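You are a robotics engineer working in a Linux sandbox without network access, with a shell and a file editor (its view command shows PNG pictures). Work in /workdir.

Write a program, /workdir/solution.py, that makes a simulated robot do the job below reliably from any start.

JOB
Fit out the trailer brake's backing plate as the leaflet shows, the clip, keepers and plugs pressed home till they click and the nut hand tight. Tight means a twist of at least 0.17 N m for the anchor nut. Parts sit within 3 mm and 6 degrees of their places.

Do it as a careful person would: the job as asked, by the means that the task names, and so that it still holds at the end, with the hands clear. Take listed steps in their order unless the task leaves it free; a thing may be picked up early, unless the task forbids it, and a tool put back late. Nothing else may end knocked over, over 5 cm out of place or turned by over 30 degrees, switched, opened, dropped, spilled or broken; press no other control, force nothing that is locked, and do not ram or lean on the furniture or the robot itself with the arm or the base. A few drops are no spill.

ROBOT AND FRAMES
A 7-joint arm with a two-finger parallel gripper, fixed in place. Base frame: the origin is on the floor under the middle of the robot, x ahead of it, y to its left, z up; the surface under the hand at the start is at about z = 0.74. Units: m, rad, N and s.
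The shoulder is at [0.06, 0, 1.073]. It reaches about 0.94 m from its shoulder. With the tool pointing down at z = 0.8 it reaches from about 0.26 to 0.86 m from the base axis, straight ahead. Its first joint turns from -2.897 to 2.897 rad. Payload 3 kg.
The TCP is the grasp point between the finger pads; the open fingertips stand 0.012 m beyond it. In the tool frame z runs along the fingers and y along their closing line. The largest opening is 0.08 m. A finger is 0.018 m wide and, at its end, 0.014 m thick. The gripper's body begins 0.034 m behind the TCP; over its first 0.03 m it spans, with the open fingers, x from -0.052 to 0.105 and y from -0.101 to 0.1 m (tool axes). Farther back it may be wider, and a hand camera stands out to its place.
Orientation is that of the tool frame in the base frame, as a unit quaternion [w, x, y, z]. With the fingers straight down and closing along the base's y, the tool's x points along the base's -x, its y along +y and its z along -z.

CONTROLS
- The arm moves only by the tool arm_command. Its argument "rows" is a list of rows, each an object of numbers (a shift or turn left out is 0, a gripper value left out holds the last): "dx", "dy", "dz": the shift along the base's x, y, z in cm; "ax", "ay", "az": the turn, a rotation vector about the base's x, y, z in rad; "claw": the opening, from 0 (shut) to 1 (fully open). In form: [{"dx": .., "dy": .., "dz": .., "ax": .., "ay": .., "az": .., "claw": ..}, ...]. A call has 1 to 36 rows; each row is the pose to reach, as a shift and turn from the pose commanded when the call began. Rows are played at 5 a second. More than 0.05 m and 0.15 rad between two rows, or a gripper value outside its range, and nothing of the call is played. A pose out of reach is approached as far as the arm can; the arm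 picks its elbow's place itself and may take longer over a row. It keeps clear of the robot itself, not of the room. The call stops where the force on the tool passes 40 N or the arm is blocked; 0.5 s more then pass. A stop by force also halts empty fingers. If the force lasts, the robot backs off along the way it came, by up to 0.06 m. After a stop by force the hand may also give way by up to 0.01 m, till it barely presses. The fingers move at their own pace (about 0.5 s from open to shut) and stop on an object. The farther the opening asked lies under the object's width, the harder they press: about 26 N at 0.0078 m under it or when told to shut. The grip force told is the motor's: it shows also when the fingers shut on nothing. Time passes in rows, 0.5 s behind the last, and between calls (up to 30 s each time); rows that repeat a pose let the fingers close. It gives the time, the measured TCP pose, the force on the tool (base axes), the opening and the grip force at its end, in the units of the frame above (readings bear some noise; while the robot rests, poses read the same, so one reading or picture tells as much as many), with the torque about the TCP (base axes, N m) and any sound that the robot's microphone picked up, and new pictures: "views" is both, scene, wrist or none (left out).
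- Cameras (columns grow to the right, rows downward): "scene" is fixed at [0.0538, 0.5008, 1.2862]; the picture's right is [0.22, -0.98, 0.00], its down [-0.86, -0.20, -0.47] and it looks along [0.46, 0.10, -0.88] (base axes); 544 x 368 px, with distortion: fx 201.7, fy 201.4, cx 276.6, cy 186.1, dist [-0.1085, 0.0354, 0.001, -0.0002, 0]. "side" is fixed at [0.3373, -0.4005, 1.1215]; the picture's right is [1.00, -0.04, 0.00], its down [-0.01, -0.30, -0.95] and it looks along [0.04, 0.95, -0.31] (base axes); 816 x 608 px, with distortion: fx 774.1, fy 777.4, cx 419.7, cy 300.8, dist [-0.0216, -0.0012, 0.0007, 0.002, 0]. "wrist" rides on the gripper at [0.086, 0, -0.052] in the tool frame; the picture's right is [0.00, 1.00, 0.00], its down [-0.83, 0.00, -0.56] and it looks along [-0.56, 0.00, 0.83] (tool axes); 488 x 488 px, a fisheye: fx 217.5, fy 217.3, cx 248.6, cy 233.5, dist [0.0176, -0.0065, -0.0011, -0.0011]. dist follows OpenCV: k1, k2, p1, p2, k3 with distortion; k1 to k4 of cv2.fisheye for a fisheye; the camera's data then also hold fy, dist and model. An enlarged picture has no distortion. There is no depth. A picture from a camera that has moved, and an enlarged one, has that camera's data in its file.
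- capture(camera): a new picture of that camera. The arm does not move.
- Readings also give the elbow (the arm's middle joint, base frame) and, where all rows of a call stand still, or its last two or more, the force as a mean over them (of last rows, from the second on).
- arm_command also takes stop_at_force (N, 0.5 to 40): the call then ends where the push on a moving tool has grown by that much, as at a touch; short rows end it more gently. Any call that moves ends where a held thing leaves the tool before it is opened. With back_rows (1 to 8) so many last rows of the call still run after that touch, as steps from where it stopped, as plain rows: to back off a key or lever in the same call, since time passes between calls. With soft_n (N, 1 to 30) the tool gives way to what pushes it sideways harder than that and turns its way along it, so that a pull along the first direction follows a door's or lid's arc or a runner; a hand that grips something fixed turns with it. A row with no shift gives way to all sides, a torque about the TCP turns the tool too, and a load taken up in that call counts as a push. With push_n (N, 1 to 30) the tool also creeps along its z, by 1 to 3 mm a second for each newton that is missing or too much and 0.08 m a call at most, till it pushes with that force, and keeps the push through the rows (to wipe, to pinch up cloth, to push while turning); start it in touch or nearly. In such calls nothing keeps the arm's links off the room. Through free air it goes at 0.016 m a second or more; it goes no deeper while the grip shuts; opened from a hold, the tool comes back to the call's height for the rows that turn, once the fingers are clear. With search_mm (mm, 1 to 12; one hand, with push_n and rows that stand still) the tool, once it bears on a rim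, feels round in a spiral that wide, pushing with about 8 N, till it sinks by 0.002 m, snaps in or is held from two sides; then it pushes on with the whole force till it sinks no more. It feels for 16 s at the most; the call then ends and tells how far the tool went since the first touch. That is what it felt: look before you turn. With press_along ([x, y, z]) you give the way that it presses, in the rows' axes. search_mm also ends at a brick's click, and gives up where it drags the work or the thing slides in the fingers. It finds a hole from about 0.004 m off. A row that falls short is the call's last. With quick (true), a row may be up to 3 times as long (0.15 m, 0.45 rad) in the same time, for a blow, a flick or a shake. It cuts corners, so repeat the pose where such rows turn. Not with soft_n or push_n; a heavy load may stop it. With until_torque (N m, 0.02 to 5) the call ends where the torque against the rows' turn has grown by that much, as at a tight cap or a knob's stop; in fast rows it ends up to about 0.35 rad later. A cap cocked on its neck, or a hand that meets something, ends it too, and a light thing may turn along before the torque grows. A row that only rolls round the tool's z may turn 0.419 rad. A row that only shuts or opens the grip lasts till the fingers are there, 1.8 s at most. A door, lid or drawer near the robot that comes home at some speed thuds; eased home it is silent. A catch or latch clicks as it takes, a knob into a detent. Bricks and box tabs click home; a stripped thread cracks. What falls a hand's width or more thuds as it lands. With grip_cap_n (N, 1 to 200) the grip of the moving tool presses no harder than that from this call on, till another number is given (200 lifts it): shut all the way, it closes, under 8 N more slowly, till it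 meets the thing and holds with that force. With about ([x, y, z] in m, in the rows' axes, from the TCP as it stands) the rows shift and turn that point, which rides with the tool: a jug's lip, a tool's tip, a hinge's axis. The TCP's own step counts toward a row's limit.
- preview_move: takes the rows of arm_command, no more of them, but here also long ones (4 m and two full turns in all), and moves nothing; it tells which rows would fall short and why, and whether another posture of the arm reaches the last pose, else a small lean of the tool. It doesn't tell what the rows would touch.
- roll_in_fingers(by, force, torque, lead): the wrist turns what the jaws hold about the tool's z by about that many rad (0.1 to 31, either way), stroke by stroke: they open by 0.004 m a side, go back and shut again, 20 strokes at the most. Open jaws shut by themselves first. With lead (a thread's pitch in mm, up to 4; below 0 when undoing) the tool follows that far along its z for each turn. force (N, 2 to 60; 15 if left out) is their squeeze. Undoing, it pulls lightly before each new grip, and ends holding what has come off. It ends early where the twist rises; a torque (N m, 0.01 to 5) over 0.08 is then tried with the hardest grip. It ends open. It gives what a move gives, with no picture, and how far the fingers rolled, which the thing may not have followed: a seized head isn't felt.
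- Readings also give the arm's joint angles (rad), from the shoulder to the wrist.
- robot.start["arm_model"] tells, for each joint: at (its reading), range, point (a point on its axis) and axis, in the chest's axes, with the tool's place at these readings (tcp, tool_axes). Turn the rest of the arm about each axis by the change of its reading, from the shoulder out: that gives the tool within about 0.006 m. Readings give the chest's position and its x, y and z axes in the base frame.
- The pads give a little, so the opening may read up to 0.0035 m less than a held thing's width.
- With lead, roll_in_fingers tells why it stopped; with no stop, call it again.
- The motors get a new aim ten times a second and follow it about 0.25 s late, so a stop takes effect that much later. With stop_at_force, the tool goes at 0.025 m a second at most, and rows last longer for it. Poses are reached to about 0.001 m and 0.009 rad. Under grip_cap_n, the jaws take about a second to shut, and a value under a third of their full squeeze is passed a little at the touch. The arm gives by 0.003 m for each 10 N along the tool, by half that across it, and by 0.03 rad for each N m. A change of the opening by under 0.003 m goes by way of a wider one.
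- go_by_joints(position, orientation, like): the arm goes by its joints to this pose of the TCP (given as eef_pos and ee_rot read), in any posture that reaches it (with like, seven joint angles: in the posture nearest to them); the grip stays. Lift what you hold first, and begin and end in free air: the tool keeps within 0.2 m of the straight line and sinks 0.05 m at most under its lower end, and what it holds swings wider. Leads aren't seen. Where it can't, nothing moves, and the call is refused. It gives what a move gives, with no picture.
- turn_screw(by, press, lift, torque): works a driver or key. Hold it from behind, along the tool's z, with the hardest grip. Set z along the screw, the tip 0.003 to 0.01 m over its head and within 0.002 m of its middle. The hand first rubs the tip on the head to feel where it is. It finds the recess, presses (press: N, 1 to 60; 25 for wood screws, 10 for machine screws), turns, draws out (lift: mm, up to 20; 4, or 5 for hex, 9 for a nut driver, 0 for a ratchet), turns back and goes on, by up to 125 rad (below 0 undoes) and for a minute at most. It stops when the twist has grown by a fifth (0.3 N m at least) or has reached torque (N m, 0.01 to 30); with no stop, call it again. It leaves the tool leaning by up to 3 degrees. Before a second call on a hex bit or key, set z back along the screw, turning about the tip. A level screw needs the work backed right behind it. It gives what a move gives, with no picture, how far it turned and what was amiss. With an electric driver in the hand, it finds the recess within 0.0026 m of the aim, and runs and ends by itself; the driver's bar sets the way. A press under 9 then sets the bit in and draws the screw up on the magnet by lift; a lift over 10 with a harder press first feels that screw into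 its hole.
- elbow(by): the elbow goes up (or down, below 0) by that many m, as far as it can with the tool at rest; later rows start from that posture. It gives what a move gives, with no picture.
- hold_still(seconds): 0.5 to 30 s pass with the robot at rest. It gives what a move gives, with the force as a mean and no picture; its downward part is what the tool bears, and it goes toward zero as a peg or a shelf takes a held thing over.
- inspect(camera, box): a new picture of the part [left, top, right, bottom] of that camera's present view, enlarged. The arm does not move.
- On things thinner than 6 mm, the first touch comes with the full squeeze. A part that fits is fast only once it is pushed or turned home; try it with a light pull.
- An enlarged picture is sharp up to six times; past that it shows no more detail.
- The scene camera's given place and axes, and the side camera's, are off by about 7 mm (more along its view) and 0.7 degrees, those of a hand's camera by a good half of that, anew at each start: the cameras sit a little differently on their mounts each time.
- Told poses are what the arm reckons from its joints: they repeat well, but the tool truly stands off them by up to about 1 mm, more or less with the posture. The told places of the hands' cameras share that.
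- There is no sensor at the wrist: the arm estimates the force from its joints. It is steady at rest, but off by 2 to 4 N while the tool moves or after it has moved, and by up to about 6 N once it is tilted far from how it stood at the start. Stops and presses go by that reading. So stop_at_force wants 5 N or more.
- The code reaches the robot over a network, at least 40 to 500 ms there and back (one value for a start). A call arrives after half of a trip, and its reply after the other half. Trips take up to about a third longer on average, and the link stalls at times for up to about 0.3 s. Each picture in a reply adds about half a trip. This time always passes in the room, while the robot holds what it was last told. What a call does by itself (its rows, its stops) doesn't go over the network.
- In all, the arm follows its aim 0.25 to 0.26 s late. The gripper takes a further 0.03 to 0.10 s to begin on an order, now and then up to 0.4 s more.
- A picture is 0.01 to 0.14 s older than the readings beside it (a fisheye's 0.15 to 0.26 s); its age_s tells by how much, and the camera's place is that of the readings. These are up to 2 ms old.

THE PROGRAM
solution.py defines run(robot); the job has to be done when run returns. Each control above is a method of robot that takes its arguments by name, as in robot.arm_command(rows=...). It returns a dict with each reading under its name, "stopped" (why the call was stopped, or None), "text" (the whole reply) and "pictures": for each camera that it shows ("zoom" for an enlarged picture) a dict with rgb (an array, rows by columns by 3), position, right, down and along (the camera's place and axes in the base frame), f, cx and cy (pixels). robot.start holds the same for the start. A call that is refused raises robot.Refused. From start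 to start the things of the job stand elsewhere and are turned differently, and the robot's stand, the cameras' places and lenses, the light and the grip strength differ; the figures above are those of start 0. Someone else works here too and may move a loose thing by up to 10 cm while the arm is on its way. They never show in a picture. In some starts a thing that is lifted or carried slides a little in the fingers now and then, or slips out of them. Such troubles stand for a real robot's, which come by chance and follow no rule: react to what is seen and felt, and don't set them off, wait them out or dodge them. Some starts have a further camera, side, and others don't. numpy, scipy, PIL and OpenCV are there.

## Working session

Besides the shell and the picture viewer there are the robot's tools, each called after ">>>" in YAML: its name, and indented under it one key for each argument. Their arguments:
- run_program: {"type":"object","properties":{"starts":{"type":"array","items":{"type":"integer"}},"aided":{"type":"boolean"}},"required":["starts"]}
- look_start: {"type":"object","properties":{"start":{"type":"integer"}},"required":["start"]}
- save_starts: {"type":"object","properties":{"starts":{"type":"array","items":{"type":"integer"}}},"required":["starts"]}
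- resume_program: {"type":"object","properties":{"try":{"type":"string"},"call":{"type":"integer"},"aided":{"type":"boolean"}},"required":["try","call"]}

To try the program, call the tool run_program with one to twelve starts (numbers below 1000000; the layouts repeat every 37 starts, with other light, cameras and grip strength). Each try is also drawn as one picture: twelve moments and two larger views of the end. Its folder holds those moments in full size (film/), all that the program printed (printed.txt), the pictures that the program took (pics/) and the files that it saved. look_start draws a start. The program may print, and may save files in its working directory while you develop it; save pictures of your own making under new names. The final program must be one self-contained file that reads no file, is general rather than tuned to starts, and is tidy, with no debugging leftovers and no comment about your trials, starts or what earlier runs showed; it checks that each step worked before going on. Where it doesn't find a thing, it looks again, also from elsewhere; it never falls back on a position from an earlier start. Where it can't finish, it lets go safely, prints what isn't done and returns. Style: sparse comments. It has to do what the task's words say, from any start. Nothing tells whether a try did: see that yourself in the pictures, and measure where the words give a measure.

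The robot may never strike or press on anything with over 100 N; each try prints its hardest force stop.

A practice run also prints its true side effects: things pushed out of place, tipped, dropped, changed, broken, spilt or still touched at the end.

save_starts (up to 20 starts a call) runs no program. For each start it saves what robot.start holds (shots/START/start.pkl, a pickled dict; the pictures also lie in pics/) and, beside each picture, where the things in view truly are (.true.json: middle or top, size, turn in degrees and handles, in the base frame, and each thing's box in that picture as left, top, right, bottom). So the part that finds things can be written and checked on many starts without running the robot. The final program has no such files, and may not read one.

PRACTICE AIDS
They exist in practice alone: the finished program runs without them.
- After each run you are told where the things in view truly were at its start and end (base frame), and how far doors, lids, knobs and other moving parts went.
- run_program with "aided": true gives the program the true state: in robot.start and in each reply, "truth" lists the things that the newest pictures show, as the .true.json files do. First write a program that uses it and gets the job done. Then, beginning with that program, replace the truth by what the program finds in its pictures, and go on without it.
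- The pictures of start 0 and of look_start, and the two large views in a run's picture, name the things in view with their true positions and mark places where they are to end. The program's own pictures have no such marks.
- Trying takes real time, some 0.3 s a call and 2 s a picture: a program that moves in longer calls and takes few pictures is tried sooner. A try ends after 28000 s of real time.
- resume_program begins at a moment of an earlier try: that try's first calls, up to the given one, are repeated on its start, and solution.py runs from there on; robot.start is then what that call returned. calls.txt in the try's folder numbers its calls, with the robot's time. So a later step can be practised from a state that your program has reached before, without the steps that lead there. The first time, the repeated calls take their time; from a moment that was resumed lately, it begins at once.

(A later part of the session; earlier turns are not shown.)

```bash
cd /workdir && cat src/c_arm.py
```

```text
# ---------------------------------------------------------------- the arm

UPPER_ARM, FOREARM, FOREARM_KINK, WRIST_OFFSET, HAND_LENGTH = 0.3266, 0.3928, 0.211, 0.088, 0.207
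STRAIGHT_DOWN = np.diag([-1.0, 1.0, -1.0])


def attitude(yaw, lean=(0, 0, 0)):
    """Fingers down with the camera looking toward yaw, then turned by the rotation vector lean."""
    return rot(lean) @ rot(yaw * Z) @ STRAIGHT_DOWN


def viewpoint(at, distance, slant, yaw, tilt):
    """The tool pose whose camera sees a point from that far and that slant, looking toward yaw."""
    R = attitude(yaw) @ rot(tilt * Y)
    return pose(at + distance * (np.cos(slant) * Z - np.sin(slant) * heading(yaw)) - R @ CAMERA_MOUNT[:3, 3], R)


def yaw_and_lean(R):
    upright = swing(-Z, R[:, 2])
    return bearing(-(upright.T @ R)[:, 0]), rotvec(upright)


def short_steps(A, B):
    """Poses that lead from A to B within the limits of a row."""
    d = difference(B, A)
    n = int(max(norm(d[:3]) / 0.048, norm(d[3:]) / 0.147)) + 1
    return [nudged(A, d * k / n) for k in range(1, n)] + [B]


class Arm:
    """Moves the tool to absolute poses, in the frame of the wrist camera's told places."""

    def __init__(self, robot):
        self.robot = robot
        start = robot.start
        model = start["arm_model"]
        self.shoulder = np.array(start["chest position"]) + model["point"][1]
        self.roll_range = model["range"][6]
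        self.offsets = []
        self.mount_error, self.white = np.eye(4), np.full(3, 128.0)
        self.claw = FULLY_OPEN
        self.clicked = False
        self.read(start)
        self.aim = self.at

    def read(self, reply):
        w, x, y, z = reply["ee_rot"]
        self.told = pose(reply["eef_pos"], Rotation.from_quat([x, y, z, w]).as_matrix())
        self.at = nudged(self.told, np.mean(self.offsets[-12:], 0)) if self.offsets else self.told
        self.force = np.array(reply["force"], float)  # dev
        self.opening, self.squeeze = reply["opening"], reply["grip_force"]
        self.twist, self.roll = reply["joint angles"][2], reply["joint angles"][6]
        self.stopped = reply["stopped"]
        self.clicked |= any(line.startswith("heard") and ("snap" in line or "click" in line)
                            for line in reply["text"].splitlines())

    def posture(self, T):
        """Spare reach (m) of the elbow-up posture for a tool pose, and its wrist's bend, sway and roll (rad)."""
        axis = T[:3, 2]
        hub = T[:3, 3] - HAND_LENGTH * axis - self.shoulder
        out = outward = unit(np.cross(axis, np.cross(Z, hub)))
        across = np.cross(axis, outward)
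        for _ in range(5):
            wrist = hub - WRIST_OFFSET * out
            span = norm(wrist)
            inner = np.arccos(np.clip((span ** 2 + FOREARM ** 2 - UPPER_ARM ** 2) / (2 * span * FOREARM), -1, 1))
            pitch = np.arcsin(wrist[2] / span) - inner - FOREARM_KINK
            forearm = np.cos(pitch) * unit(wrist * [1, 1, 0]) + np.sin(pitch) * Z
            bend = np.arctan2(forearm @ outward, forearm @ axis)
            sway = np.arctan2(forearm @ across, max(forearm @ outward, 0) + 0.1)
            out = rot(sway * axis) @ outward
        middle = np.mean(self.roll_range)
        roll = middle + wrap(np.arctan2(np.cross(out, -T[:3, 0]) @ axis, -out @ T[:3, 0]) - middle)
        return UPPER_ARM + FOREARM - span, bend, sway, roll

    def reaches(self, T, spare=0.004, slack=0.15):
        left, bend, sway, roll = self.posture(T)
        slack += 0.3 * abs(sway)
        return (spare < left < 0.46 and bend > -0.3 and abs(sway) < (1.5 if bend > 0.2 else 0.9)
                and self.roll_range[0] + slack < roll < self.roll_range[1] - slack)

    def within_reach(self, T, spare=0.015):
        return shifted(T, unit((T[:3, 3] - self.shoulder) * [1, 1, 0]) * min(0, self.posture(T)[0] - spare))

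    def first_in_reach(self, poses):
        return next((T for T in poses if self.reaches(T, 0.01)), self.within_reach(poses[0]))

    def roll_from(self, T, roll):
        """The tool's yaw counted from the arm's plane, unwrapped like the given roll."""
        return roll + wrap(bearing(T[:3, 3] - self.shoulder) - yaw_and_lean(T[:3, :3])[0] - roll)

    def between(self, A, B, roll_a):
        """A function of 0..1 that leads from pose A to B without winding the wrist past its stops."""
        a, b = self.roll_from(A, roll_a), self.roll_from(B, self.posture(B)[3])
        if norm(rotvec(B[:3, :3] @ A[:3, :3].T)) < 0.2:
            b = a + wrap(b - a)
        lean_a, lean_b = yaw_and_lean(A[:3, :3])[1], yaw_and_lean(B[:3, :3])[1]
        yaw_a, yaw_b = bearing(A[:3, 3] - self.shoulder) - a, bearing(B[:3, 3] - self.shoulder) - b

        out_a, out_b = ((T[:3, 3] - self.shoulder) * [1, 1, 0] for T in (A, B))
        far = norm(out_b - out_a) > 0.1

        def at(t):
            T = pose(A[:3, 3] + t * (B[:3, 3] - A[:3, 3]),
                     attitude(yaw_a + t * (yaw_b - yaw_a), lean_a + t * (lean_b - lean_a)))
            out = out_a + t * (out_b - out_a)
            if far:
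                T = shifted(T, unit(out) * max(0, min(0.4, norm(out_a), norm(out_b)) - norm(out)))
            if far or turn > 0.2:
                T = self.within_reach(T, 0.02 * min(1, 5 * t, 5 - 5 * t))
            return T if t < 1 else B
        turn = abs(yaw_b - yaw_a) + norm(lean_b - lean_a)
        return at, turn

    def route(self, waypoints, step=0.04, turn=0.135):
        poses, A, roll = [], self.aim, self.roll
        for B in waypoints:
            at, angle = self.between(A, B, roll)
            n = max(1, int(np.ceil(max(norm(B[:3, 3] - A[:3, 3]) / step, angle / turn))))
            marks = np.arange(1, n + 1) / n if n < 3 else np.r_[(np.arange(n) + 0.5) / n, 1]
            poses += [at(t) for t in marks] + [B] * (n > 2)
            A, roll = B, self.posture(B)[3]
        return poses

    def play(self, poses, claw=None, touching=False, **options):
        """Runs through the poses, one a row. True if nothing stopped the arm."""
        if claw is not None:
            self.claw = float(np.clip(claw, 0, FULLY_OPEN))
        poses = [T for A, B in zip([self.aim] + poses, poses) for T in short_steps(A, B)]
        while poses:
            chunk = []
            for T in poses[:36]:
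                d = difference(T, self.aim)
                if chunk and norm(d[3:]) > 2.9:
                    break
                chunk.append(dict(zip(("dx", "dy", "dz", "ax", "ay", "az"), (d * [100, 100, 100, 1, 1, 1]).tolist()),
                                  claw=self.claw / FULLY_OPEN))
            last, poses = poses[len(chunk) - 1], poses[len(chunk):]
            self.read(self.robot.arm_command(rows=chunk, **options))
            astray = not touching and norm(self.at[:3, 3] - last[:3, 3]) > 0.012
            self.aim = self.at if self.stopped or astray else last
            if self.stopped or astray:
                return False
        return True

    def go(self, *waypoints, step=0.04, turn=0.135, rest=0, **options):
        return self.play(self.route(waypoints, step, turn) + [waypoints[-1]] * rest, **options)

    def home_in(self, T):
        """Goes the last bit to T, correcting by the readings."""
        for _ in range(3):
            self.aim = self.at
            there = norm(difference(T, self.at) * [1, 1, 0.5, 0.04, 0.04, 0.04]) < 0.3 * MM
            if there or not self.go(T, step=0.006, rest=1):
                break

    def grip(self, width, **options):
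        for _ in range(2):
            if self.play([self.aim] * 2, claw=width, touching=True, **options):
                break

    def wait(self, seconds=0.5):
        self.read(self.robot.hold_still(seconds=seconds))

    def raise_elbow(self):
        if abs(self.twist) > 0.55:
            self.read(self.robot.elbow(by=0.25))

    def untwist(self):
        """Turns the upper arm back by half a turn, here in free air, if it has swung over."""
        x, y, z, w = Rotation.from_matrix(self.told[:3, :3]).as_quat().tolist()
        like = [bearing(self.at[:3, 3] - self.shoulder), 0, 0, 2.1, 0, 1.0, self.posture(self.at)[3]]
        try:
            self.read(self.robot.go_by_joints(position=self.told[:3, 3].tolist(), orientation=[w, x, y, z],
                                              like=[float(angle) for angle in like]))
        except self.robot.Refused as trouble:
            print(f"The arm keeps its posture: {trouble}")
        self.aim = self.at

    def camera(self, T=None):
        return (self.at if T is None else T) @ CAMERA_MOUNT @ self.mount_error

    def picture(self, points=None, margin=0.0):
        """A wrist picture: the whole view, or enlarged round the given points."""
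        if points is None:
            view = View(self.robot.capture(camera="wrist")["pictures"]["wrist"])
        else:
            lens = View(self.robot.start["pictures"]["wrist"])
            local = apply(inv(self.camera()), np.reshape(points, (-1, 3)))
            px = lens.pixels(local)
            pad = max(lens.focal[0] * margin / norm(local).mean(), 4)
            middle = np.clip((px.min(0) + px.max(0)) / 2, 60, lens.size - 60)
            half = np.clip(np.ptp(px, axis=0) / 2 + pad, 36, 170)
            box = np.r_[np.maximum(middle - half, 20), np.minimum(middle + half, lens.size - 20)]
            view = View(self.robot.inspect(camera="wrist", box=box.tolist())["pictures"]["zoom"])
        self.aim = self.at = view.tool = view.told @ inv(CAMERA_MOUNT)
        self.offsets.append(difference(self.at, self.told))
        view.cam = view.told @ self.mount_error
        view.hand, view.white = (hand_shape(self.opening), view.tool), self.white
        return view
```

```bash
cd /workdir && cat src/f_job.py | sed -n 1,360p
```

```text
# ---------------------------------------------------------------- the job

class Step:
    """A part's place on the plate or the lever, and the heights above it (mm) at which it meets its pins."""

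    def __init__(self, name, at, height, entries, fastening=None):
        self.kind, self.fastening, self.on_lever = KINDS[name], fastening, at == POST
        self.place = pose(np.r_[at, height] * MM, rot(np.pi / 2 * Y) if name == "adjuster" else None)
        self.entries = np.array(entries) * MM


STEPS = ([Step("lever", (0, 0), 0, (24.1, 14)), Step("green spring", POST, 14.1, (43,)),
          Step("magnet", POST, 30.2, (30.8,)), Step("clip", POST, 47.8, (10,), "press"),
          Step("brown shoe", (0, 0), 0, (39.7, 11.7)), Step("grey shoe", (0, 0), 0, (39.7, 11.7))]
         + [Step("plug", at, 10.25, (7.1,), "press") for at in SOCKETS] + [Step("adjuster", CRADLE, 18, (13.4, 6.7))]
         + [Step("seat", at, 24.6, (36.3,)) for at in HOLD_PINS]
         + [Step("red spring", at, 38.8, (30.2,)) for at in HOLD_PINS]
         + [Step("keeper", at, 55.6, (8,), "press") for at in HOLD_PINS]
         + [Step("washer", STUD, 23.8, (19.6,)), Step("nut", STUD, 31.2, (16.6,), "screw")])

STANDOFF = 0.045
TOUCH = 7

# The nut's flats force the fingers apart at a twist of their squeeze times a flat's length, about 0.35 N m.
NUT_SQUEEZE, NUT_WIDTH, NUT_LEAD, NUT_GRIP_HEIGHT = 32, 22.2 * MM, 1.5 * MM, 9.5 * MM
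NUT_OPENING, STROKE = NUT_WIDTH + 10 * MM, 2 * np.pi / 3


class Stuck(Exception):
    """The job can't go on."""


class Job:
    def __init__(self, robot):
        self.robot, self.arm = robot, Arm(robot)
        self.bench = self.planner = None
        self.held = self.hold = self.width = self.sighted = None
        self.lever = np.eye(4)
        self.surveys, self.mislaid = 0, False

    # ------------------------------------------------------------ getting about

    def outline(self):
        """Points on the hand and on what it holds."""
        if self.held is None:
            return hand_points(FULLY_OPEN, 0.04, 0)[0]
        return np.vstack([hand_points(self.width + 8 * MM, self.width)[0], apply(self.hold, self.held.kind.sparse)])

    def lowest(self, T, points):
        """How high above the plate's face the lowest of the points is."""
        return T[2, 3] + (points @ T[2, :3]).min() - self.bench.plate[2, 3]

    def high_way(self, T, points, obstacles):
        """Waypoints that lead to T over the top of everything."""
        arm = self.arm
        for level in np.arange(0.075, 0.34, 0.025):
            corners = [arm.within_reach(shifted(P, (level - self.lowest(P, points)) * Z))
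                       if self.lowest(P, points) < level else P for P in (arm.aim, T)]
            way = arm.route(corners, 0.025, 0.15)
            way = way[next(k for k, P in enumerate(way) if P is corners[0]):]
            if all(self.lowest(P, points) > 0.06 and obstacles.depth(P, points, 3) < -0.005 for P in way):
                break
        return [P for P in corners if P is not arm.aim and P is not T]

    def low_way(self, T, points, obstacles):
        """Waypoints that lead to T close over what lies between, as a small part that falls far rolls far."""
        arm = self.arm
        at, turn = arm.between(arm.aim, T, arm.roll)
        marks = np.arange(3 * int(max(norm(T[:2, 3] - arm.aim[:2, 3]) / 0.027, turn / 0.13)) + 4)
        way = [at(t) for t in marks / marks[-1]]
        least = np.array([P[2, 3] + np.clip(obstacles.depth(P, points, 3) + 0.006, 0.018 - self.lowest(P, points), 0.3)
                          for P in way])
        least[[0, -1]] = np.maximum(least[[0, -1]], [arm.aim[2, 3], T[2, 3]])
        heights = (least - 0.009 * np.maximum(abs(marks[:, None] - marks) - 3, 0)).max(1)
        way = [arm.within_reach(shifted(P, (z - P[2, 3]) * Z), 0.004) for P, z in zip(way[::3], heights[::3])]
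        log("level", np.array([self.lowest(P, points) for P in way]) / MM)  # dev
        return way[:1] + way + way[-1:]

    def travel(self, T, claw=None):
        """Goes to T without touching anything. True if the arm got there."""
        arm = self.arm
        if self.held is None:
            arm.raise_elbow()
        way = self.low_way if self.held and self.held.kind.round else self.high_way
        if arm.go(*way(T, self.outline(), Obstacles(self.bench, self.held)), T, rest=1, claw=claw):
            return True
        log("travel failed", arm.stopped)  # dev
        if "left the tool" not in str(arm.stopped):
            self.planner.failed.append(T)
        return False

    def slide(self, T, zones=(0,), force=TOUCH):
        """Goes straight to T till something is touched, slowly at these distances from T."""
        start = self.arm.aim
        way = difference(start, T)
        left, poses = norm(way[:3]), []
        while left > 0:
            left = max(0, left - (1 * MM if any(-3 * MM < left - zone < 4.5 * MM for zone in zones) else 3.5 * MM))
            poses.append(nudged(T, way * left / norm(way[:3])))
        return self.arm.play(poses, touching=True, stop_at_force=force)

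    def back_out(self, distance=STANDOFF):
        self.arm.go(*(shifted(self.arm.aim, d * way_out(self.arm.aim)) for d in (min(0.01, distance / 2), distance)),
                    step=0.012, rest=1)

    # ------------------------------------------------------------ looking

    def find_plate(self):
        arm = self.arm
        for toward, out in ((0.65, 0.5), (0.3, 0.55), (1.0, 0.55), (0.65, 0.62), (-0.2, 0.5), (1.5, 0.5)):
            arm.go(pose(arm.shoulder * [1, 1, 0] + out * heading(toward) + 1.08 * Z,
                        attitude(toward, 0.3 * heading(toward + np.pi / 2))), rest=1)
            found = blue_centre(arm.picture(), PLATE_LEVEL - 3 * MM)
            if found is None:
                continue
            plate = pose(np.r_[found[0][:2], PLATE_LEVEL], rot((found[1] - np.pi / 2) * Z))
            views = []
            for yaw, tilt, distance, slant in ((-1.5, 0, 0.27, 0.35), (-0.6, 0.3, 0.25, 0.1), (0.4, 0, 0.26, 0.45),
                                               (1.4, -0.25, 0.3, 0.55), (2.2, 0.2, 0.26, 0.15), (3.1, 0, 0.27, 0.35)):
                T = viewpoint(plate[:3, 3], distance, slant, bearing(plate[:3, 3] - arm.shoulder) + yaw, tilt)
                arm.go(arm.within_reach(T), rest=1)
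                views.append(arm.picture(apply(plate, [0.135 * heading(a) for a in np.arange(8) * np.pi / 4])))
            stages = ([(PLATE_CENTRE, r) for r in (30, 16, 8, 4)] + [(PLATE_ROUGHLY, r) for r in (8, 5, 3)]
                      + [(PLATE, r) for r in (5, 4, 3, 2, 2)])
            # With the plate in the middle of each picture, the camera's roll can't be told from the plate's turn.
            plate, mount_error = fit_plate_and_mount(views, plate, np.eye(4), stages, 0.0003)
            if np.mean([support(view, PLATE, plate)[0] for view in views]) > 0.5:
                arm.mount_error, arm.white = mount_error, plate_grey(views, plate)
                return plate, views
        raise Stuck("the backing plate was not found")

    def sweep(self, plate, along, across):
        """Pictures of the whole bench from a row of places."""
        arm, views = self.arm, []
        for u in along + np.linspace(-0.37, 0.43, 5):
            options = [viewpoint(apply(plate, [u, across, TABLE]), 0.35, slant, bearing(-plate[:3, 0]), tilt)
                       for slant, tilt in ((0.1, 0.25), (0.2, 0.1), (0.3, 0), (0.45, -0.15), (0, 0.4), (-0.2, 0.5))]
            T = arm.first_in_reach(options)
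            if self.bench:
                self.travel(T, FULLY_OPEN)
            else:
                arm.go(T, rest=1)
            views.append(arm.picture())
            for vs in ((-0.25, 0.04), (0.0, 0.29)):
                views.append(arm.picture(apply(plate, [(u + du, v, TABLE) for du in (-0.12, 0.12) for v in vs])))
        return views

    def get_bearings(self):
        plate, close = self.find_plate()
        views = self.sweep(plate, 0, 0)
        stages = [(PLATE, r) for r in (12, 8, 8, 5, 5, 4, 3, 2, 2)]
        plate, mount_error = fit_plate_and_mount(close + views[3:12], plate, self.arm.mount_error, stages, 0.007)
        for view in views:
            view.cam = view.told @ mount_error
        self.arm.mount_error = mount_error
        self.bench = Bench(plate)
        self.planner = Planner(self.arm, self.bench)
        self.bench.leaflet = find_leaflet(self.bench, views)
        self.bench.chart()
        take_stock(self.bench, views)
        log("plate", plate[:3, 3] / MM, difference(self.arm.mount_error, np.eye(4)) / MM, self.bench.leaflet is not None)  # dev
        log_stock(self.bench)  # dev

    def plate_moved(self, wide):
        wide.blockers = [(p.kind.shape, p.T) for p in self.bench.parts if p.fitted or p is self.held]
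        return self.bench.follow_plate(wide)

    def search_plate(self, kind):
        """Looks for a part that has fallen among the fitted ones."""
        arm, bench, views = self.arm, self.bench, []
        rim = apply(bench.plate, [PLATE_RADIUS * heading(a) + 0.02 * Z for a in np.arange(8) * np.pi / 4])
        for turn in (-2.1, 0, 2.1):
            over = apply(bench.plate, 0.045 * heading(turn + self.surveys))
            options = [viewpoint(over, 0.27, 0, bearing(over - arm.shoulder) + yaw, tilt)
                       for tilt in (0.3, 0.2, 0.45) for yaw in (0, 3.1, 1.5, -1.5)]
            if self.travel(arm.first_in_reach(options), FULLY_OPEN):
                if not views:
                    self.plate_moved(arm.picture())
                views.append(arm.picture(rim))
        keep("plate", views, self, kind.name)  # dev
        found = []
        for part in find_on_plate(bench, views, kind):
            log("on plate", bench.local(part.centre) / MM, tilt_of(part.T), part.quality)  # dev
            bench.parts.append(part)
            if self.examine(part):
                bench.parts.remove(part)
                found.append(part)
                if part.quality > 0.6:
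                    break
        bench.parts += sorted(found, key=lambda part: -part.quality)[:1]

    def survey(self, kind):
        """Takes stock anew, and searches the plate as well if a part of this kind is missing."""
        self.surveys, self.mislaid = self.surveys + 1, False
        along, across = ((0.07, 0.04), (0, 0), (-0.07, -0.08))[self.surveys % 3]
        views = self.sweep(self.bench.frame, along, across)
        keep("survey", views, self)  # dev
        take_stock(self.bench, views)
        for part in [p for p in self.bench.parts if p.kind is kind and not p.confirmed and p.quality < 0.65]:
            self.examine(part)
        if self.bench.missing(kind):
            self.search_plate(kind)
        log_stock(self.bench)  # dev

    def viewpoints(self, part):
        """Two tool poses from which a part shows well, from different sides."""
        arm, kind, centre = self.arm, part.kind, part.centre
        obstacles, hand = Obstacles(self.bench), self.outline()
        others = Obstacles(self.bench, part)
        marks = apply(part.T, kind.sparse[::12]) + 3 * MM * Z
        usual = 0.55 - 2 * kind.radius
        options = []
        for yaw, slant, tilt, farther in itertools.product(np.radians(np.arange(0, 360, 20)), (0, 0.25, -0.3, -0.6),
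                                                           (0, -0.25, -0.5, 0.25, 0.5), (1, 1.35)):
            distance = farther * (0.17 + 0.8 * kind.radius)
            T = viewpoint(centre, distance, usual + slant, yaw, tilt)
            if -0.1 < usual + slant + tilt < 0.85 - kind.radius / distance and arm.reaches(T, 0.012):
                eye = arm.camera(T)[:3, 3]
                sight = self.bench.local(marks[:, None] + np.linspace(0.02, 0.6, 40)[:, None] * (eye - marks)[:, None])
                blocked = (others.heights[cells(sight)] > sight[..., 2]).any(1).mean()
                sway, roll = arm.posture(T)[2:]
                options.append((2 * blocked + 0.5 * abs(tilt) + abs(slant) + farther + 0.2 * abs(sway), roll,
                                unit(eye - centre), T))
        chosen, roll, first = [], arm.roll, None
        for _ in range(2):
            options.sort(key=lambda o: o[0] + 0.07 * abs(o[1] - roll) + (
                0 if first is None else 3 * max(0, 1.3 * usual - angle_between(o[2], first))))
            for _, roll, first, T in options:
                if obstacles.depth(T, hand, 3) < -0.008:
                    chosen.append(T)
                    break
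        return chosen

    def picture_of(self, part, margin):
        view = self.arm.picture(apply(part.T, part.kind.sparse), margin)
        view.blockers = self.bench.blockers(part.centre, part)
        return view

    def examine(self, part):
        """Looks closely at a part and corrects its kind and pose. Gives the pictures, or None if it isn't there."""
        views = [self.picture_of(part, part.play + 0.008) for T in self.viewpoints(part) if self.travel(T, FULLY_OPEN)]
        self.bench.parts.remove(part)
        names = next(names for names in RIVALS if part.kind.name in names)
        kinds = [part.kind] + [KINDS[name] for name in names if name != part.kind.name and KINDS[name].count > sum(
            p.kind.name == name and (p.fitted or p.confirmed) for p in self.bench.parts)
            and not self.bench.on_plate(part.centre, 0.01)]
        if not views:
            return None
        results = [recognise(self.bench, views, kind, part.centre, part.play, fine=True) for kind in kinds]
        found = max(results, key=lambda found: found.quality + 0.02 * (found.kind is part.kind))
        keep("examine", views, self, part.kind.name, part.T, found.kind.name, found.T)  # dev
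        log("examine", part.kind.name, [(r.kind.name, round(r.quality, 2)) for r in results], "moved",  # dev
            (found.centre - part.centre) / MM, "tilt", tilt_of(found.T), "gap", self.bench.gap(found.kind, found.T) / MM)  # dev
        if found.quality < self.bench.convincing(found):
            return None
        part.kind, part.T, part.quality, part.play = found.kind, found.T, found.quality, found.play
        part.confirmed = True
        self.bench.parts.append(part)
        return views

    def find(self, kind):
        """A loose part of this kind and close pictures of it."""
        bench = self.bench
        if abs(self.arm.twist) > 1.7:
            toward = bearing(bench.plate[:3, 3] - self.arm.shoulder)
            if self.travel(pose(self.arm.shoulder + 0.52 * heading(toward) - 0.06 * Z, attitude(toward + 0.8))):
                self.arm.untwist()
                log("untwisted", self.arm.twist)  # dev
        for look in range(4):
            if look or self.mislaid:
                self.survey(kind)
            loose = sorted((p for p in bench.parts if p.kind is kind and not p.fitted), key=lambda p: (
                norm(p.centre - self.arm.shoulder) + 0.2 * p.tries - 0.5 * bench.on_plate(p.centre)))
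            for part in loose:
                views = self.examine(part)
                if not views:
                    break
                if part.kind is kind:
                    return part, views
        raise Stuck(f"no {kind.name} was found")

    # ------------------------------------------------------------ taking up and setting down

    def take(self, part, views, reach):
        """Grasps a part. True if it is between the fingers."""
        arm, kind = self.arm, part.kind
        T = part.T @ reach.before
        if not self.travel(shifted(T, STANDOFF * way_out(T)), reach.opening):
            self.planner.failed.append(T)
            return False
        view = self.picture_of(part, 0.008)
        fit = polish([view], kind, part.T, [0.002] * 3 + [0.0005] * 3, 0.4 * kind.scale)
        quality = Judge(self.bench, view, kind, part.centre, 0).rate(fit)
        astray = norm(np.cross(fit[:3, 3] - part.T[:3, 3], unit(part.centre - view.cam[:3, 3])))
        keep("pregrasp", [view], self, kind.name, part.T, fit)  # dev
        log("pregrasp", round(quality, 2), "shift", (fit[:3, 3] - part.T[:3, 3]) / MM, "astray", astray / MM,  # dev
            "tool tilt", tilt_of(T @ FLIPPED), "hold", inv(reach.after)[:3, 3] / MM, "open", reach.opening / MM)  # dev
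        if quality > 0.7 * CONVINCING and astray < 2 * MM:
            part.T = polish(views + [view, view], kind, part.T, [0.001] * 3 + [0.0005] * 3, 0.4 * kind.scale)
        elif not part.doubted:
            part.doubted = True  # Moved, or only hidden from here: the next close look tells.
            return False
        part.doubted = False
        T = part.T @ reach.before
        arm.go(shifted(T, 0.028 * way_out(T)), step=0.01)
        arm.aim = arm.at
        self.slide(T)
        miss = difference(arm.at, T)
        if norm(miss[:3]) < 2.5 * MM:
            if arm.stopped:
                arm.go(shifted(arm.at, 0.6 * MM * way_out(T)))
            arm.grip(0)
            log("gripped", miss / MM, arm.opening / MM, reach.width / MM, arm.force)  # dev
            if reach.width - 4.5 * MM < arm.opening < reach.span + 2.5 * MM:
                self.held, self.width, self.hold = part, reach.width, inv(reach.after)
                return True
            arm.grip(reach.opening)
        log("take failed", miss / MM, arm.stopped)  # dev
        self.planner.failed.append(T)
        self.back_out()
        return False

    def lift(self):
        rises = (2, 6, 11, 18, 26, 33, 36, 36) if self.held.kind.round else (2, 6, 11, 18, 28, 40, 52, 60, 62, 62)
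        self.arm.play([shifted(self.arm.aim, rise * MM * Z) for rise in rises])
        return self.look_in_hand() is not None

    def still_held(self):
        arm = self.arm
        if self.held and (arm.squeeze < 5 or "left the tool" in str(arm.stopped)):
            arm.wait(1.0)
        if self.held and arm.opening < max(self.width - 12 * MM, 1.5 * MM):
            log("lost", self.held.kind.name, self.bench.local(arm.at[:3, 3]) / MM)  # dev
            self.bench.parts.remove(self.held)
            self.held, self.mislaid = None, True
        return self.held is not None

    def look_in_hand(self, also=()):
        """Measures how the part sits in the fingers. Gives the picture, or None if the part is gone."""
        if not self.still_held():
            return None
        arm, part, kind = self.arm, self.held, self.held.kind
        view = arm.picture(np.vstack([apply(arm.at @ self.hold, kind.sparse), *also]), 0.009)
        view.hand = hand_shape(self.width + 1.5 * MM), view.tool
        part.T = find_in_hand(self.bench, view, kind, self.hold)
        keep("in hand", [view], self, kind.name, view.tool @ self.hold, part.T)  # dev
        log("in hand", 1.0, difference(inv(view.tool) @ part.T, self.hold) / MM, arm.opening / MM)  # dev
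        self.hold = inv(view.tool) @ part.T
        return view

    def let_go(self, opening):
        part, self.held = self.held, None
        part.T = self.arm.at @ self.hold
        self.arm.grip(max(opening, self.arm.opening + 6.3 * MM * (self.arm.squeeze > 5)))
        self.back_out()
        return part

    def leave(self, opening):
```

```bash
cd /workdir && cat src/f_job.py | sed -n 361,700p
```

```text
        """Lets the held part go on the table."""
        part = self.let_go(opening)
        rest = at_rest(part.kind, part.T)
        part.T, part.confirmed = shifted(rest, -self.bench.gap(part.kind, rest) * Z), False

    def draw(self, reach, T, lift):
        """Draws the grasped part along to T, so low that it can't fall."""
        arm, level = self.arm, self.arm.at[2, 3]
        arm.go(shifted(arm.aim, lift * Z), step=0.004)
        arm.aim = arm.at
        arrived = self.slide(shifted(T, (level + lift - T[2, 3]) * Z), (), 15)
        self.slide(shifted(arm.aim, ((T[2, 3] if arrived else level) - arm.aim[2, 3]) * Z), force=10)
        log("drawn", lift / MM, difference(arm.at, T) / MM, arm.stopped, arm.opening / MM)  # dev
        if self.still_held():
            self.hold = inv(reach.before)
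            self.leave(reach.opening)

    def shove(self, part):
        """Moves a part that can't be grasped to a freer place, with the shut fingers."""
        arm, plan = self.arm, self.planner.shoving(part)
        log("nudge", plan and (plan[1], self.bench.plate[:3, :3].T @ plan[2] / MM, tilt_of(plan[0] @ FLIPPED)))  # dev
        if plan is None:
            return
        T, pressing, shift = plan
        self.planner.failed.append(T)
        if self.travel(shifted(T, 0.025 * Z), 0):
            arm.home_in(shifted(T, 0.02 * Z))
            self.slide(shifted(T, -2.5 * MM * pressing * Z), (2.5 * MM * pressing,), 9)
            log("nudge down", difference(arm.at, T) / MM, arm.stopped)  # dev
            if arm.at[2, 3] < T[2, 3] + (4 if pressing else 2.5) * MM:
                self.slide(shifted(arm.aim, shift + 3 * MM * unit(shift)), (), 15)
                log("nudge along", difference(arm.at, T) / MM, arm.stopped)  # dev
                gone = max(0, unit(shift) @ (arm.at[:3, 3] - T[:3, 3]) - 3 * MM) * (0.5 if pressing else 0.8)
                part.T, part.confirmed, part.play = shifted(part.T, gone * unit(shift)), False, 0.016
                part.T = shifted(part.T, -max(0, self.bench.gap(part.kind, part.T)) * Z)
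            self.back_out()

    def set_down(self):
        """Sets the held part down on a free spot, as near upright as the grasp allows."""
        arm, part, planner = self.arm, self.held, self.planner
        obstacles = Obstacles(self.bench, part)
        for allowed in (4 * MM, 8 * MM, 15 * MM, 30 * MM):
            spots = planner.free_spots(obstacles, part.kind, part.centre)
            _, T, opening = planner.laying(obstacles, spots, part.kind, inv(self.hold), self.width)
            if T is None and spots:
                T, opening = pose(spots[0], attitude(bearing(spots[0] - arm.shoulder))), self.width + 8 * MM
                T = shifted(T, (obstacles.depth(T, self.outline()) + 0.5 * MM) * Z)
            if T is None:
                break
            log("set down", self.bench.local(T[:3, 3]) / MM, "tool", tilt_of(T @ FLIPPED), "part", tilt_of(T @ self.hold))  # dev
            arrived = self.travel(shifted(T, 0.025 * Z))
            if not self.still_held():
                return
            if arrived:
                arm.aim = arm.at
                self.slide(shifted(T, -0.7 * MM * Z), (1.5 * MM,))
                log("  down", difference(arm.at, T) / MM, arm.stopped)  # dev
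                if arm.at[2, 3] < T[2, 3] + allowed:
                    self.leave(opening)
                    return
            planner.failed.append(T)
        raise Stuck(f"the {part.kind.name} could not be set down")

    # ------------------------------------------------------------ fitting

    def goal(self, step, plate=None):
        plate = self.bench.plate if plate is None else plate
        return plate @ (self.lever if step.on_lever else np.eye(4)) @ step.place

    def sight_goal(self, step, views):
        """The step's place as these pictures show it."""
        lever = KINDS["lever"]
        fitted = [p for p in self.bench.parts if p.fitted or p is self.held]
        for view in views:
            view.blockers = [(p.kind.shape, p.T) for p in fitted]
        plate = self.bench.plate
        sigma = [1 * MM] * 3 + [0.002, 0.002, 0.003]
        plate = refine(views[:1], PLATE, plate, (4, 3, 2), sigma)
        plate = refine(views, PLATE, plate, (6, 4, 3), sigma, self.bench.plate)
        if step.on_lever:
            for view in views:
                view.blockers = [(p.kind.shape, p.T) for p in fitted if p.kind is not lever] + [(PLATE_FITTINGS, plate)]
            sigma = [0.5 * MM, 0.5 * MM, 0.02 * MM, 0.0002, 0.0002, 0.008]
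            self.lever = inv(plate) @ refine(views, lever.shape, plate @ self.lever, (8, 5, 3, 3), sigma)
        keep("sight", views, self, plate)  # dev
        log("sight", difference(plate, self.bench.plate) / MM,  # dev
            *(["post", apply(self.lever, np.r_[POST, 0] * MM) / MM] if step.on_lever else []))  # dev
        return self.goal(step, plate)

    def plan_placing(self, step):
        """The tool's pose for letting go in the step's place, the opening, and how far the part then drops."""
        part, goal = self.held, self.goal(step)
        obstacles = self.planner.around_goal(part, goal)
        for early in (0, 1 * MM, 2.5 * MM):
            above = shifted(goal, early * Z)
            _, T, opening = self.planner.placing(obstacles, part.kind, above, inv(self.hold), self.width)
            if T is not None:
                return shifted(T, -early * Z), opening, early
        return None

    def lower(self, step, T, early):
        """Slides the held part down over its pins. True if it got far enough for what follows."""
        arm, entry = self.arm, step.entries[0]
        enough = {"press": entry - 1.5 * MM, "screw": entry - 2.5 * MM, None: early + 2.5 * MM}[step.fastening]
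        before = np.inf
        for force in (TOUCH, 11, 11, 11):
            arm.aim = arm.at
            self.slide(shifted(T, (early or -1 * MM) * Z), np.r_[step.entries + 1 * MM - early, 1 * MM], force)
            short = arm.at[2, 3] - T[2, 3]
            log("inserted", difference(arm.at, T) / MM, arm.stopped, arm.force)  # dev
            if short < enough or short > before - 1.5 * MM or not self.still_held():
                break
            before = short
        return short < enough

    def feel_for_hole(self, T):
        """Rubs the held part round on its pin till it sinks. Gives T, shifted to where it did."""
        arm = self.arm
        arm.play([arm.aim] * 2, touching=True, push_n=8, search_mm=4, press_along=[0, 0, -1])
        arm.aim = arm.at
        log("felt", difference(arm.at, T) / MM, arm.stopped, arm.force)  # dev
        return shifted(T, (arm.at[:3, 3] - T[:3, 3]) * [1, 1, 0])

    def press_home(self, T):
        """Pushes the held part down till it clicks."""
        arm = self.arm
        for depth, force in ((6 * MM, 24), (10 * MM, 34)):
            if not arm.clicked:
                self.slide(shifted(T, -depth * Z), np.arange(4) * 0.005, force)
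                log("pressed", force, difference(arm.at, T) / MM, arm.stopped, arm.force, arm.clicked)  # dev
                arm.go(arm.at)
        return arm.clicked

    def insert(self, step):
        """Brings the held part into its place. Gives the opening with which to let go there, or None."""
        arm, entry = self.arm, step.entries[0]
        for attempt in range(4):
            plan = self.plan_placing(step)
            if plan is None:
                return None
            T, opening, early = plan
            hover = shifted(T, (entry + 7 * MM) * Z)
            if attempt and norm(difference(hover, arm.aim)) < 0.1:
                arrived = arm.go(hover, step=0.01, rest=1)
            else:
                arrived = self.travel(hover)
            before = self.hold
            close = self.look_in_hand([self.goal(step)[:3, 3] + entry * Z] * step.kind.round)
            if close is None:
                return None
            if not arrived:
                self.planner.failed.append(T)
            if not arrived or norm(difference(self.hold, before) * [1, 1, 1, 0.03, 0.03, 0.03]) > 3 * MM:
                continue
            wide = arm.picture()
            wide.hand = close.hand
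            if self.plate_moved(wide):
                continue
            self.sighted = self.sight_goal(step, [wide, close])
            T = matched(step.kind, self.sighted, T @ self.hold) @ inv(self.hold)
            arm.home_in(shifted(T, (entry + 3 * MM) * Z))
            log("aligned", difference(arm.at, shifted(T, (entry + 3 * MM) * Z)) / MM, "early", early)  # dev
            if not self.still_held():
                return None
            arm.clicked = False
            down = self.lower(step, T, early)
            if not down and attempt and self.still_held():
                T = self.feel_for_hole(T)
                down = self.lower(step, T, early)
            if down and (step.fastening != "press" or self.press_home(T)):
                return opening if self.still_held() else None
            if not self.still_held():
                return None
            self.slide(shifted(arm.at, (T[2, 3] + entry + 7 * MM - arm.at[2, 3]) * Z), (), 14)
            if down and arm.stopped and arm.at[2, 3] < T[2, 3] + 1.5 * MM:
                return opening
        return None

    def screw_down(self):
        """Turns the nut by its flats, stroke by stroke. True once it is so tight that it forces the fingers apart."""
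        arm, at = self.arm, self.sighted[:3, 3] + NUT_GRIP_HEIGHT * Z
        yaw = yaw_and_lean(arm.at[:3, :3])[0]
        first = yaw + np.pi / 3 * round((arm.roll - np.mean(arm.roll_range) + STROKE / 2) / (np.pi / 3))
        for _ in range(30):
            arm.grip(NUT_OPENING)
            if not arm.play([pose(at, attitude(back)) for back in np.linspace(yaw, first, 3)]):
                return False
            arm.grip(0, grip_cap_n=NUT_SQUEEZE)
            narrowest = arm.opening
            seen = [arm.opening]  # dev
            for yaw in np.linspace(first, first - STROKE, 7)[1:]:
                lower = NUT_LEAD * (first - yaw) / (2 * np.pi)
                if arm.opening < NUT_WIDTH - 4 * MM or not arm.play([pose(at - lower * Z, attitude(yaw))]):
                    log("nut lost", arm.opening / MM, arm.stopped)  # dev
                    return False
                seen.append(arm.opening)  # dev
                if arm.opening > narrowest + 1.1 * MM:
                    log("tight", np.array(seen) / MM, arm.squeeze, arm.force, (arm.at[:3, 3] - at) / MM)  # dev
                    return True
                narrowest = min(narrowest, arm.opening)
            log("stroke", np.array(seen) / MM, arm.squeeze, arm.force, (arm.at[:3, 3] - at) / MM, arm.roll)  # dev
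        return False

    def straddle(self, step):
        """Sights the stud anew and brings the open fingers down round it. True if they got there."""
        arm = self.arm
        for _ in range(3):
            T = pose(self.goal(step)[:3, 3] + NUT_GRIP_HEIGHT * Z, attitude(yaw_and_lean(arm.at[:3, :3])[0]))
            if self.travel(shifted(T, STANDOFF * Z), NUT_OPENING):
                wide = arm.picture()
                if not self.plate_moved(wide):
                    self.sighted = self.sight_goal(step, [wide, arm.picture([T[:3, 3]], 0.04)])
                    T = pose(self.sighted[:3, 3] + NUT_GRIP_HEIGHT * Z, T[:3, :3])
                    arm.home_in(shifted(T, 0.025 * Z))
                    self.slide(T)
                    if arm.at[2, 3] < T[2, 3] + 2 * MM:
                        return True
                    self.back_out()
        return False

    def tighten(self, part, step):
        """Tightens the nut that has been set on the stud. False if it has come off."""
        arm, self.held = self.arm, None
        for again in range(3):
            if again and not self.straddle(step):
                break
            tight = self.screw_down()
            gone = arm.opening < NUT_WIDTH - 4 * MM
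            arm.grip(NUT_OPENING)
            self.back_out()
            part.T = matched(part.kind, self.sighted, part.T)
            if tight and (self.seen_at(part, self.sighted) or self.found_in_place(part, step)):
                return True
            if gone and again:
                self.bench.parts.remove(part)
                self.mislaid = True
                return False
        raise Stuck("the nut did not come tight on its seat")

    def seen_at(self, part, goal):
        """Whether a picture from here shows the part at the goal."""
        kind = part.kind
        part.T = matched(kind, goal, part.T)
        view = self.picture_of(part, 0.012)
        judge, sharp = Judge(self.bench, view, kind, part.centre, 0), 0.4 * kind.scale
        fits = [polish([view], kind, part.T @ spun(spin), [1 * MM] * 3 + [0.01, 0.01, 0.01 + 0.1 * kind.round], sharp)
                for spin in ((0, 0.26, 0.52, 0.78) if kind.name == "nut" else (0,))]
        fit = max(fits, key=judge.rate)
        edges = support(view.facing(part.centre, 1.3 * kind.radius, sharp), kind.shape, fit)[0]
        keep("check", [view], self, kind.name, part.T, fit)  # dev
        log("check", round(judge.rate(fit), 2), round(edges, 2), difference(fit, part.T) / MM)  # dev
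        return judge.rate(fit) + edges > 0.6 and sits_at(kind, goal, fit)

    def found_in_place(self, part, step):
        """Whether the part shows in the step's place from some side."""
        part.T = matched(part.kind, self.goal(step), part.T)
        for T in self.viewpoints(part):
            if self.travel(T, FULLY_OPEN):
                wide = self.arm.picture()
                self.plate_moved(wide)
                if self.seen_at(part, self.sight_goal(step, [wide])):
                    return True
        return False

    def attempt(self, step, part, views):
        """Takes a part, and fits it or sets it down more handily. True once it is fitted."""
        if step.fastening is None and sits_at(step.kind, self.goal(step), part.T):
            return True
        tucked_under = (part.kind.round and part.tries < 5 and self.bench.on_plate(part.centre, 0.02)
                        and self.bench.gap(part.kind, part.T) < -6 * MM)
        reach = None if tucked_under else self.planner.direct(part, self.goal(step))
        direct = reach is not None
        reach = None if tucked_under else reach or self.planner.indirect(part)
        drawable = reach and not (direct or part.kind.round or self.bench.on_plate(part.centre, 0.05))
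        way = drawable and self.planner.drawing(part, reach)
        if reach is None or not self.take(part, views, reach):
            log("no take", reach is not None)  # dev
            part.tries += 1
            if reach is None and part.tries == 1:
                self.mislaid = True
            elif reach is None:
                self.shove(part)
            return False
        if way:
            self.draw(reach, *way)
            return False
        opening = self.insert(step) if self.lift() and direct else None
        if opening is None:
            if self.still_held():
                self.set_down()
            elif step.fastening is None and norm((self.arm.at @ self.hold - self.goal(step))[:2, 3]) < 0.012:
                if self.found_in_place(part, step):
                    self.bench.parts.append(part)
                    self.mislaid = False
                    return True
            return False
        if step.fastening == "screw":
            return self.tighten(part, step)
        self.let_go(opening)
        return step.fastening == "press" or self.seen_at(part, self.sighted) or self.found_in_place(part, step)

    def fit(self, step):
        for _ in range(24):
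            part, views = self.find(step.kind)
            if self.attempt(step, part, views):
                part.T, part.fitted = matched(step.kind, self.goal(step), part.T), True
                self.bench.chart()
                return
        raise Stuck(f"the {step.kind.name} could not be fitted")

    def withdraw(self):
        """Sets down what is held and takes the hand clear."""
        arm = self.arm
        if self.still_held():
            self.set_down()
        if self.bench:
            over = apply(self.bench.plate, [0, -0.05, 0.26])
            self.travel(pose(over, attitude(yaw_and_lean(arm.aim[:3, :3])[0])), FULLY_OPEN)


def run(robot):
    job, left = Job(robot), list(STEPS)
    try:
        job.get_bearings()
        while left:
            job.fit(left[0])
            left.pop(0)
    except Exception as trouble:
        print(f"Stopped: {trouble}. Not done: {', '.join(step.kind.name for step in left)}.")
    try:
        job.withdraw()
    except Exception as trouble:
        print(f"The hand is not clear: {trouble}.")
```

```bash
cd /workdir && ls runs | tail -5; for d in runs/028*; do echo $d; grep -E "stroke|tight|lost|check|plate after|inserted" $d/log.txt | cut -c1-170; done 2>/dev/null | head -90
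```

```text
027_start76
028_start66
028_start75
028_start76
028_start77
runs/028_start66
  52    83 inserted [-0.4 -0.2 0.5 1.5 -6.8 1.3] None [-0.8 1.1 2.5]
  55    86 check 0.34 0.70 [-0.2 -0.0 0.4 1.6 -0.8 0.0]
  73   114 inserted [0.6 -0.2 9.5 1.5 3.6 -1.6] stopped in row 9: the force on the tool changed by as much as was asked; the commanded pose now lies on the row's line, as
  82   126 stroke [21.6 21.6 21.6 21.6 21.6 21.6 21.6] 25.90 [0.3 0.3 0.3] [-0.2 0.3 -0.6] -0.09
  91   140 stroke [21.6 21.6 21.6 21.6 21.6 21.6 21.6] 25.90 [0.8 0.0 -0.1] [-0.4 0.2 -0.4] -0.09
 100   154 stroke [21.6 21.6 21.6 21.6 21.6 21.6 21.6] 26.40 [-0.1 0.1 2.7] [0.1 0.4 -0.4] -0.08
 109   168 stroke [21.6 21.6 21.6 21.6 21.6 21.6 21.6] 26.00 [1.0 1.2 -0.2] [0.2 0.5 -0.6] -0.09
 118   183 stroke [21.6 21.6 21.6 21.6 21.6 21.6 21.6] 25.80 [0.3 2.5 0.8] [-0.3 -0.0 -0.8] -0.09
 127   197 stroke [21.6 21.6 21.6 21.6 21.6 21.6 21.6] 26.10 [3.1 2.9 2.1] [0.2 0.4 -0.6] -0.09
 136   211 stroke [21.6 21.6 21.6 21.6 21.6 21.6 21.6] 26.00 [0.2 0.2 -0.6] [0.0 0.4 -0.9] -0.09
 145   226 stroke [21.6 21.6 21.6 21.6 21.6 21.6 21.6] 26.20 [0.4 0.3 0.9] [-0.2 0.2 -1.0] -0.09
 154   240 stroke [21.6 21.6 21.6 21.6 21.6 21.6 21.6] 25.90 [0.6 1.4 0.5] [-0.1 -0.0 -1.0] -0.09
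 163   254 stroke [21.6 21.6 21.6 21.6 21.6 21.6 21.6] 25.30 [1.9 3.6 0.6] [0.4 0.5 -1.2] -0.10
 172   268 stroke [21.6 21.6 21.6 21.6 21.6 21.6 21.6] 26.10 [-0.6 1.0 -0.3] [0.0 0.4 -1.2] -0.10
 181   283 stroke [21.6 21.6 21.6 21.6 21.6 21.6 21.6] 26.10 [-1.1 0.5 1.5] [0.1 0.4 -1.2] -0.09
 190   297 stroke [21.6 21.6 21.6 21.6 21.6 21.6 21.6] 25.80 [-0.7 0.4 3.3] [-0.1 0.3 -1.1] -0.09
 199   311 stroke [21.6 21.6 21.6 21.6 21.6 21.6 21.6] 25.70 [0.2 1.2 3.0] [0.1 0.4 -1.1] -0.09
 208   325 stroke [21.6 21.6 21.6 21.6 21.6 21.6 21.6] 26.00 [1.5 2.9 2.3] [0.2 0.4 -1.1] -0.09
 217   340 stroke [21.6 21.6 21.6 21.6 21.6 21.6 21.6] 25.50 [1.3 -0.5 4.0] [-0.1 0.2 -1.1] -0.08
 227   355 stroke [21.6 21.6 21.6 21.6 21.6 21.6 21.6] 25.40 [-4.8 -1.0 1.5] [-0.6 -0.2 -0.2] -0.07
 236   369 stroke [21.6 21.6 21.6 21.6 21.6 21.6 21.6] 26.20 [-3.0 -2.0 0.3] [-0.4 -0.2 -0.9] -0.07
 241   380 tight [21.6 21.6 24.0] 27.40 [2.0 1.9 0.5] [0.1 0.2 -0.1]
 244   383 check 0.22 0.71 [-0.7 0.4 0.8 0.3 -0.5 700.2]
 245   383 plate after [0.1 -0.0 -0.1 -0.0 -0.0 -0.1]
runs/028_start75
runs/028_start76
  52    81 inserted [0.6 0.2 0.7 2.3 -1.2 -0.1] None [-1.2 -0.3 1.8]
  55    84 check 0.37 0.74 [0.7 0.3 0.8 1.7 -0.9 -0.0]
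  88   151 inserted [-0.1 0.1 8.7 3.6 -2.1 4.3] stopped in row 10: the force on the tool changed by as much as was asked; the commanded pose now lies on the row's line, a
  97   164 stroke [21.6 21.6 21.6 21.6 21.6 21.6 21.6] 31.90 [-4.0 -1.0 0.7] [-0.6 -0.1 -0.2] 0.06
 106   177 stroke [21.6 21.6 21.6 21.6 21.6 21.6 21.6] 32.00 [-1.0 -0.9 -0.8] [-0.3 -0.0 -0.8] 0.07
 115   191 stroke [21.6 21.6 21.6 21.6 21.6 21.6 21.6] 32.10 [-0.5 -0.8 2.4] [0.1 0.1 -0.4] 0.07
 124   204 stroke [21.6 21.6 21.6 21.6 21.6 21.6 21.6] 32.30 [-0.2 -0.8 0.9] [-0.4 0.1 -0.8] 0.07
 133   218 stroke [21.6 21.6 21.6 21.6 21.6 21.6 21.6] 32.40 [-2.7 -1.6 0.7] [-0.5 0.1 -0.9] 0.07
 142   233 stroke [21.6 21.6 21.6 21.6 21.6 21.6 21.6] 32.50 [-0.7 -2.0 -0.5] [0.0 -0.2 -1.6] 0.07
 151   248 stroke [21.6 21.6 21.6 21.6 21.6 21.6 21.6] 32.00 [-3.6 -1.6 3.9] [-0.5 -0.4 -0.7] 0.05
 160   262 stroke [21.6 21.6 21.6 21.6 21.6 21.6 21.6] 31.60 [-2.1 -0.2 1.1] [-0.6 -0.3 -0.9] 0.06
 169   275 stroke [21.6 21.6 21.6 21.6 21.6 21.6 21.6] 31.90 [-0.5 -1.0 1.2] [-0.5 -0.1 -1.2] 0.06
 178   289 stroke [21.6 21.6 21.6 21.6 21.6 21.6 21.6] 32.60 [-4.5 -1.8 4.6] [-0.6 -0.2 -1.1] 0.07
 187   303 stroke [21.6 21.6 21.6 21.6 21.6 21.6 21.6] 32.30 [-3.1 -1.4 1.5] [-0.5 -0.0 -1.9] 0.08
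 196   317 stroke [21.6 21.6 21.6 21.6 21.6 21.6 21.6] 31.60 [-4.2 -1.9 1.1] [-0.6 -0.3 -1.6] 0.08
 205   331 stroke [21.6 21.6 21.6 21.6 21.6 21.6 21.6] 31.90 [-0.9 -1.6 2.5] [-0.4 -0.2 -1.5] 0.07
 214   344 stroke [21.6 21.6 21.6 21.6 21.6 21.6 21.6] 32.30 [-0.7 0.5 1.8] [-0.4 -0.1 -1.7] 0.07
 223   358 stroke [21.6 21.6 21.6 21.6 21.6 21.6 21.6] 32.40 [-4.4 -2.5 3.1] [-0.5 -0.4 -1.4] 0.07
 232   372 stroke [21.6 21.6 21.6 21.6 21.6 21.6 21.6] 31.90 [-2.2 -1.8 0.9] [0.2 -0.0 -2.2] 0.08
 241   386 stroke [21.6 21.6 21.6 21.6 21.6 21.6 21.6] 32.00 [-0.1 -0.5 0.7] [0.1 -0.0 -2.1] 0.07
 250   400 stroke [21.6 21.6 21.6 21.6 21.6 21.6 21.6] 31.90 [0.7 -1.2 1.4] [0.0 -0.0 -2.4] 0.07
 255   409 tight [21.6 21.6 23.6] 35.90 [1.0 -0.1 0.7] [0.1 -0.0 -1.9]
 258   413 check 0.24 0.71 [0.0 0.5 0.6 0.6 -0.9 618.1]
 259   413 plate after [0.5 -0.5 -0.1 -0.0 0.0 -2.1]
runs/028_start77
  52    83 inserted [0.2 0.4 0.8 5.7 -5.3 8.9] None [-0.8 -1.5 1.9]
  55    86 check 0.39 0.74 [0.2 0.6 0.5 1.1 -0.3 0.0]
  73   120 inserted [0.2 1.1 9.0 3.4 1.0 1.0] stopped in row 10: the force on the tool changed by as much as was asked; the commanded pose now lies on the row's line, as 
  82   133 stroke [21.6 21.6 21.6 21.6 21.6 21.6 21.6] 27.80 [-0.4 -1.4 -0.5] [0.1 -0.1 -0.2] 0.16
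  91   147 stroke [21.6 21.6 21.6 21.6 21.6 21.6 21.6] 27.80 [-2.3 -0.8 -0.9] [-0.6 -0.4 -0.3] 0.17
 100   161 stroke [21.6 21.6 21.6 21.6 21.6 21.6 21.6] 28.00 [-2.1 -0.7 -1.2] [-0.7 -0.4 -0.9] 0.16
 109   175 stroke [21.6 21.6 21.6 21.6 21.6 21.6 21.6] 27.20 [-4.2 -1.3 -1.6] [-0.7 -0.6 -0.8] 0.15
 118   189 stroke [21.6 21.6 21.6 21.6 21.6 21.6 21.6] 27.80 [-0.5 -2.2 1.5] [-0.0 -0.5 -0.7] 0.16
 127   202 stroke [21.6 21.6 21.6 21.6 21.6 21.6 21.6] 27.70 [-2.6 -1.9 1.9] [-0.4 -0.5 -0.2] 0.16
 136   217 stroke [21.6 21.6 21.6 21.6 21.6 21.6 21.6] 28.20 [0.1 -1.1 -2.4] [-0.2 -0.3 -1.1] 0.17
 145   231 stroke [21.6 21.6 21.6 21.6 21.6 21.6 21.6] 27.60 [0.3 -2.8 2.2] [-0.4 -0.4 -0.6] 0.16
 154   245 stroke [21.6 21.6 21.6 21.6 21.6 21.6 21.6] 27.80 [1.4 -1.8 -2.2] [-0.5 -0.4 -1.4] 0.17
 163   258 stroke [21.6 21.6 21.6 21.6 21.6 21.6 21.6] 27.60 [0.0 -1.2 -1.7] [-0.1 -0.5 -1.6] 0.16
 172   272 stroke [21.6 21.6 21.6 21.6 21.6 21.6 21.6] 27.70 [-2.6 -1.4 -0.6] [-0.6 -0.5 -1.6] 0.15
 181   286 stroke [21.6 21.6 21.6 21.6 21.6 21.6 21.6] 28.40 [-0.7 -0.7 3.0] [-0.2 -0.5 -1.3] 0.16
 190   300 stroke [21.6 21.6 21.6 21.6 21.6 21.6 21.6] 27.30 [1.0 -1.9 -1.3] [-0.5 -0.5 -2.1] 0.17
 199   314 stroke [21.6 21.6 21.6 21.6 21.6 21.6 21.6] 28.20 [0.4 -0.6 -2.6] [-0.5 -0.5 -2.0] 0.15
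 208   328 stroke [21.6 21.6 21.6 21.6 21.6 21.6 21.6] 28.00 [1.4 -0.8 -1.3] [0.2 -0.4 -2.2] 0.16
 217   342 stroke [21.6 21.6 21.6 21.6 21.6 21.6 21.6] 27.90 [-1.5 -0.7 -1.7] [-0.1 -0.6 -2.0] 0.17
 226   356 stroke [21.6 21.6 21.6 21.6 21.6 21.6 21.6] 27.70 [-1.7 0.0 -2.7] [-0.3 -0.6 -1.8] 0.16
 235   370 stroke [21.6 21.6 21.6 21.6 21.6 21.6 21.6] 27.70 [2.4 0.6 -3.1] [-0.0 -0.5 -1.8] 0.15
 239   377 tight [21.6 23.3] 27.40 [-0.5 -1.2 -1.0] [-0.1 -0.4 -1.7]
 242   380 check 0.24 0.71 [-0.5 0.2 0.5 0.4 0.5 -119.9]
 243   380 plate after [0.4 -0.1 0.1 -0.0 -0.0 0.7]
```

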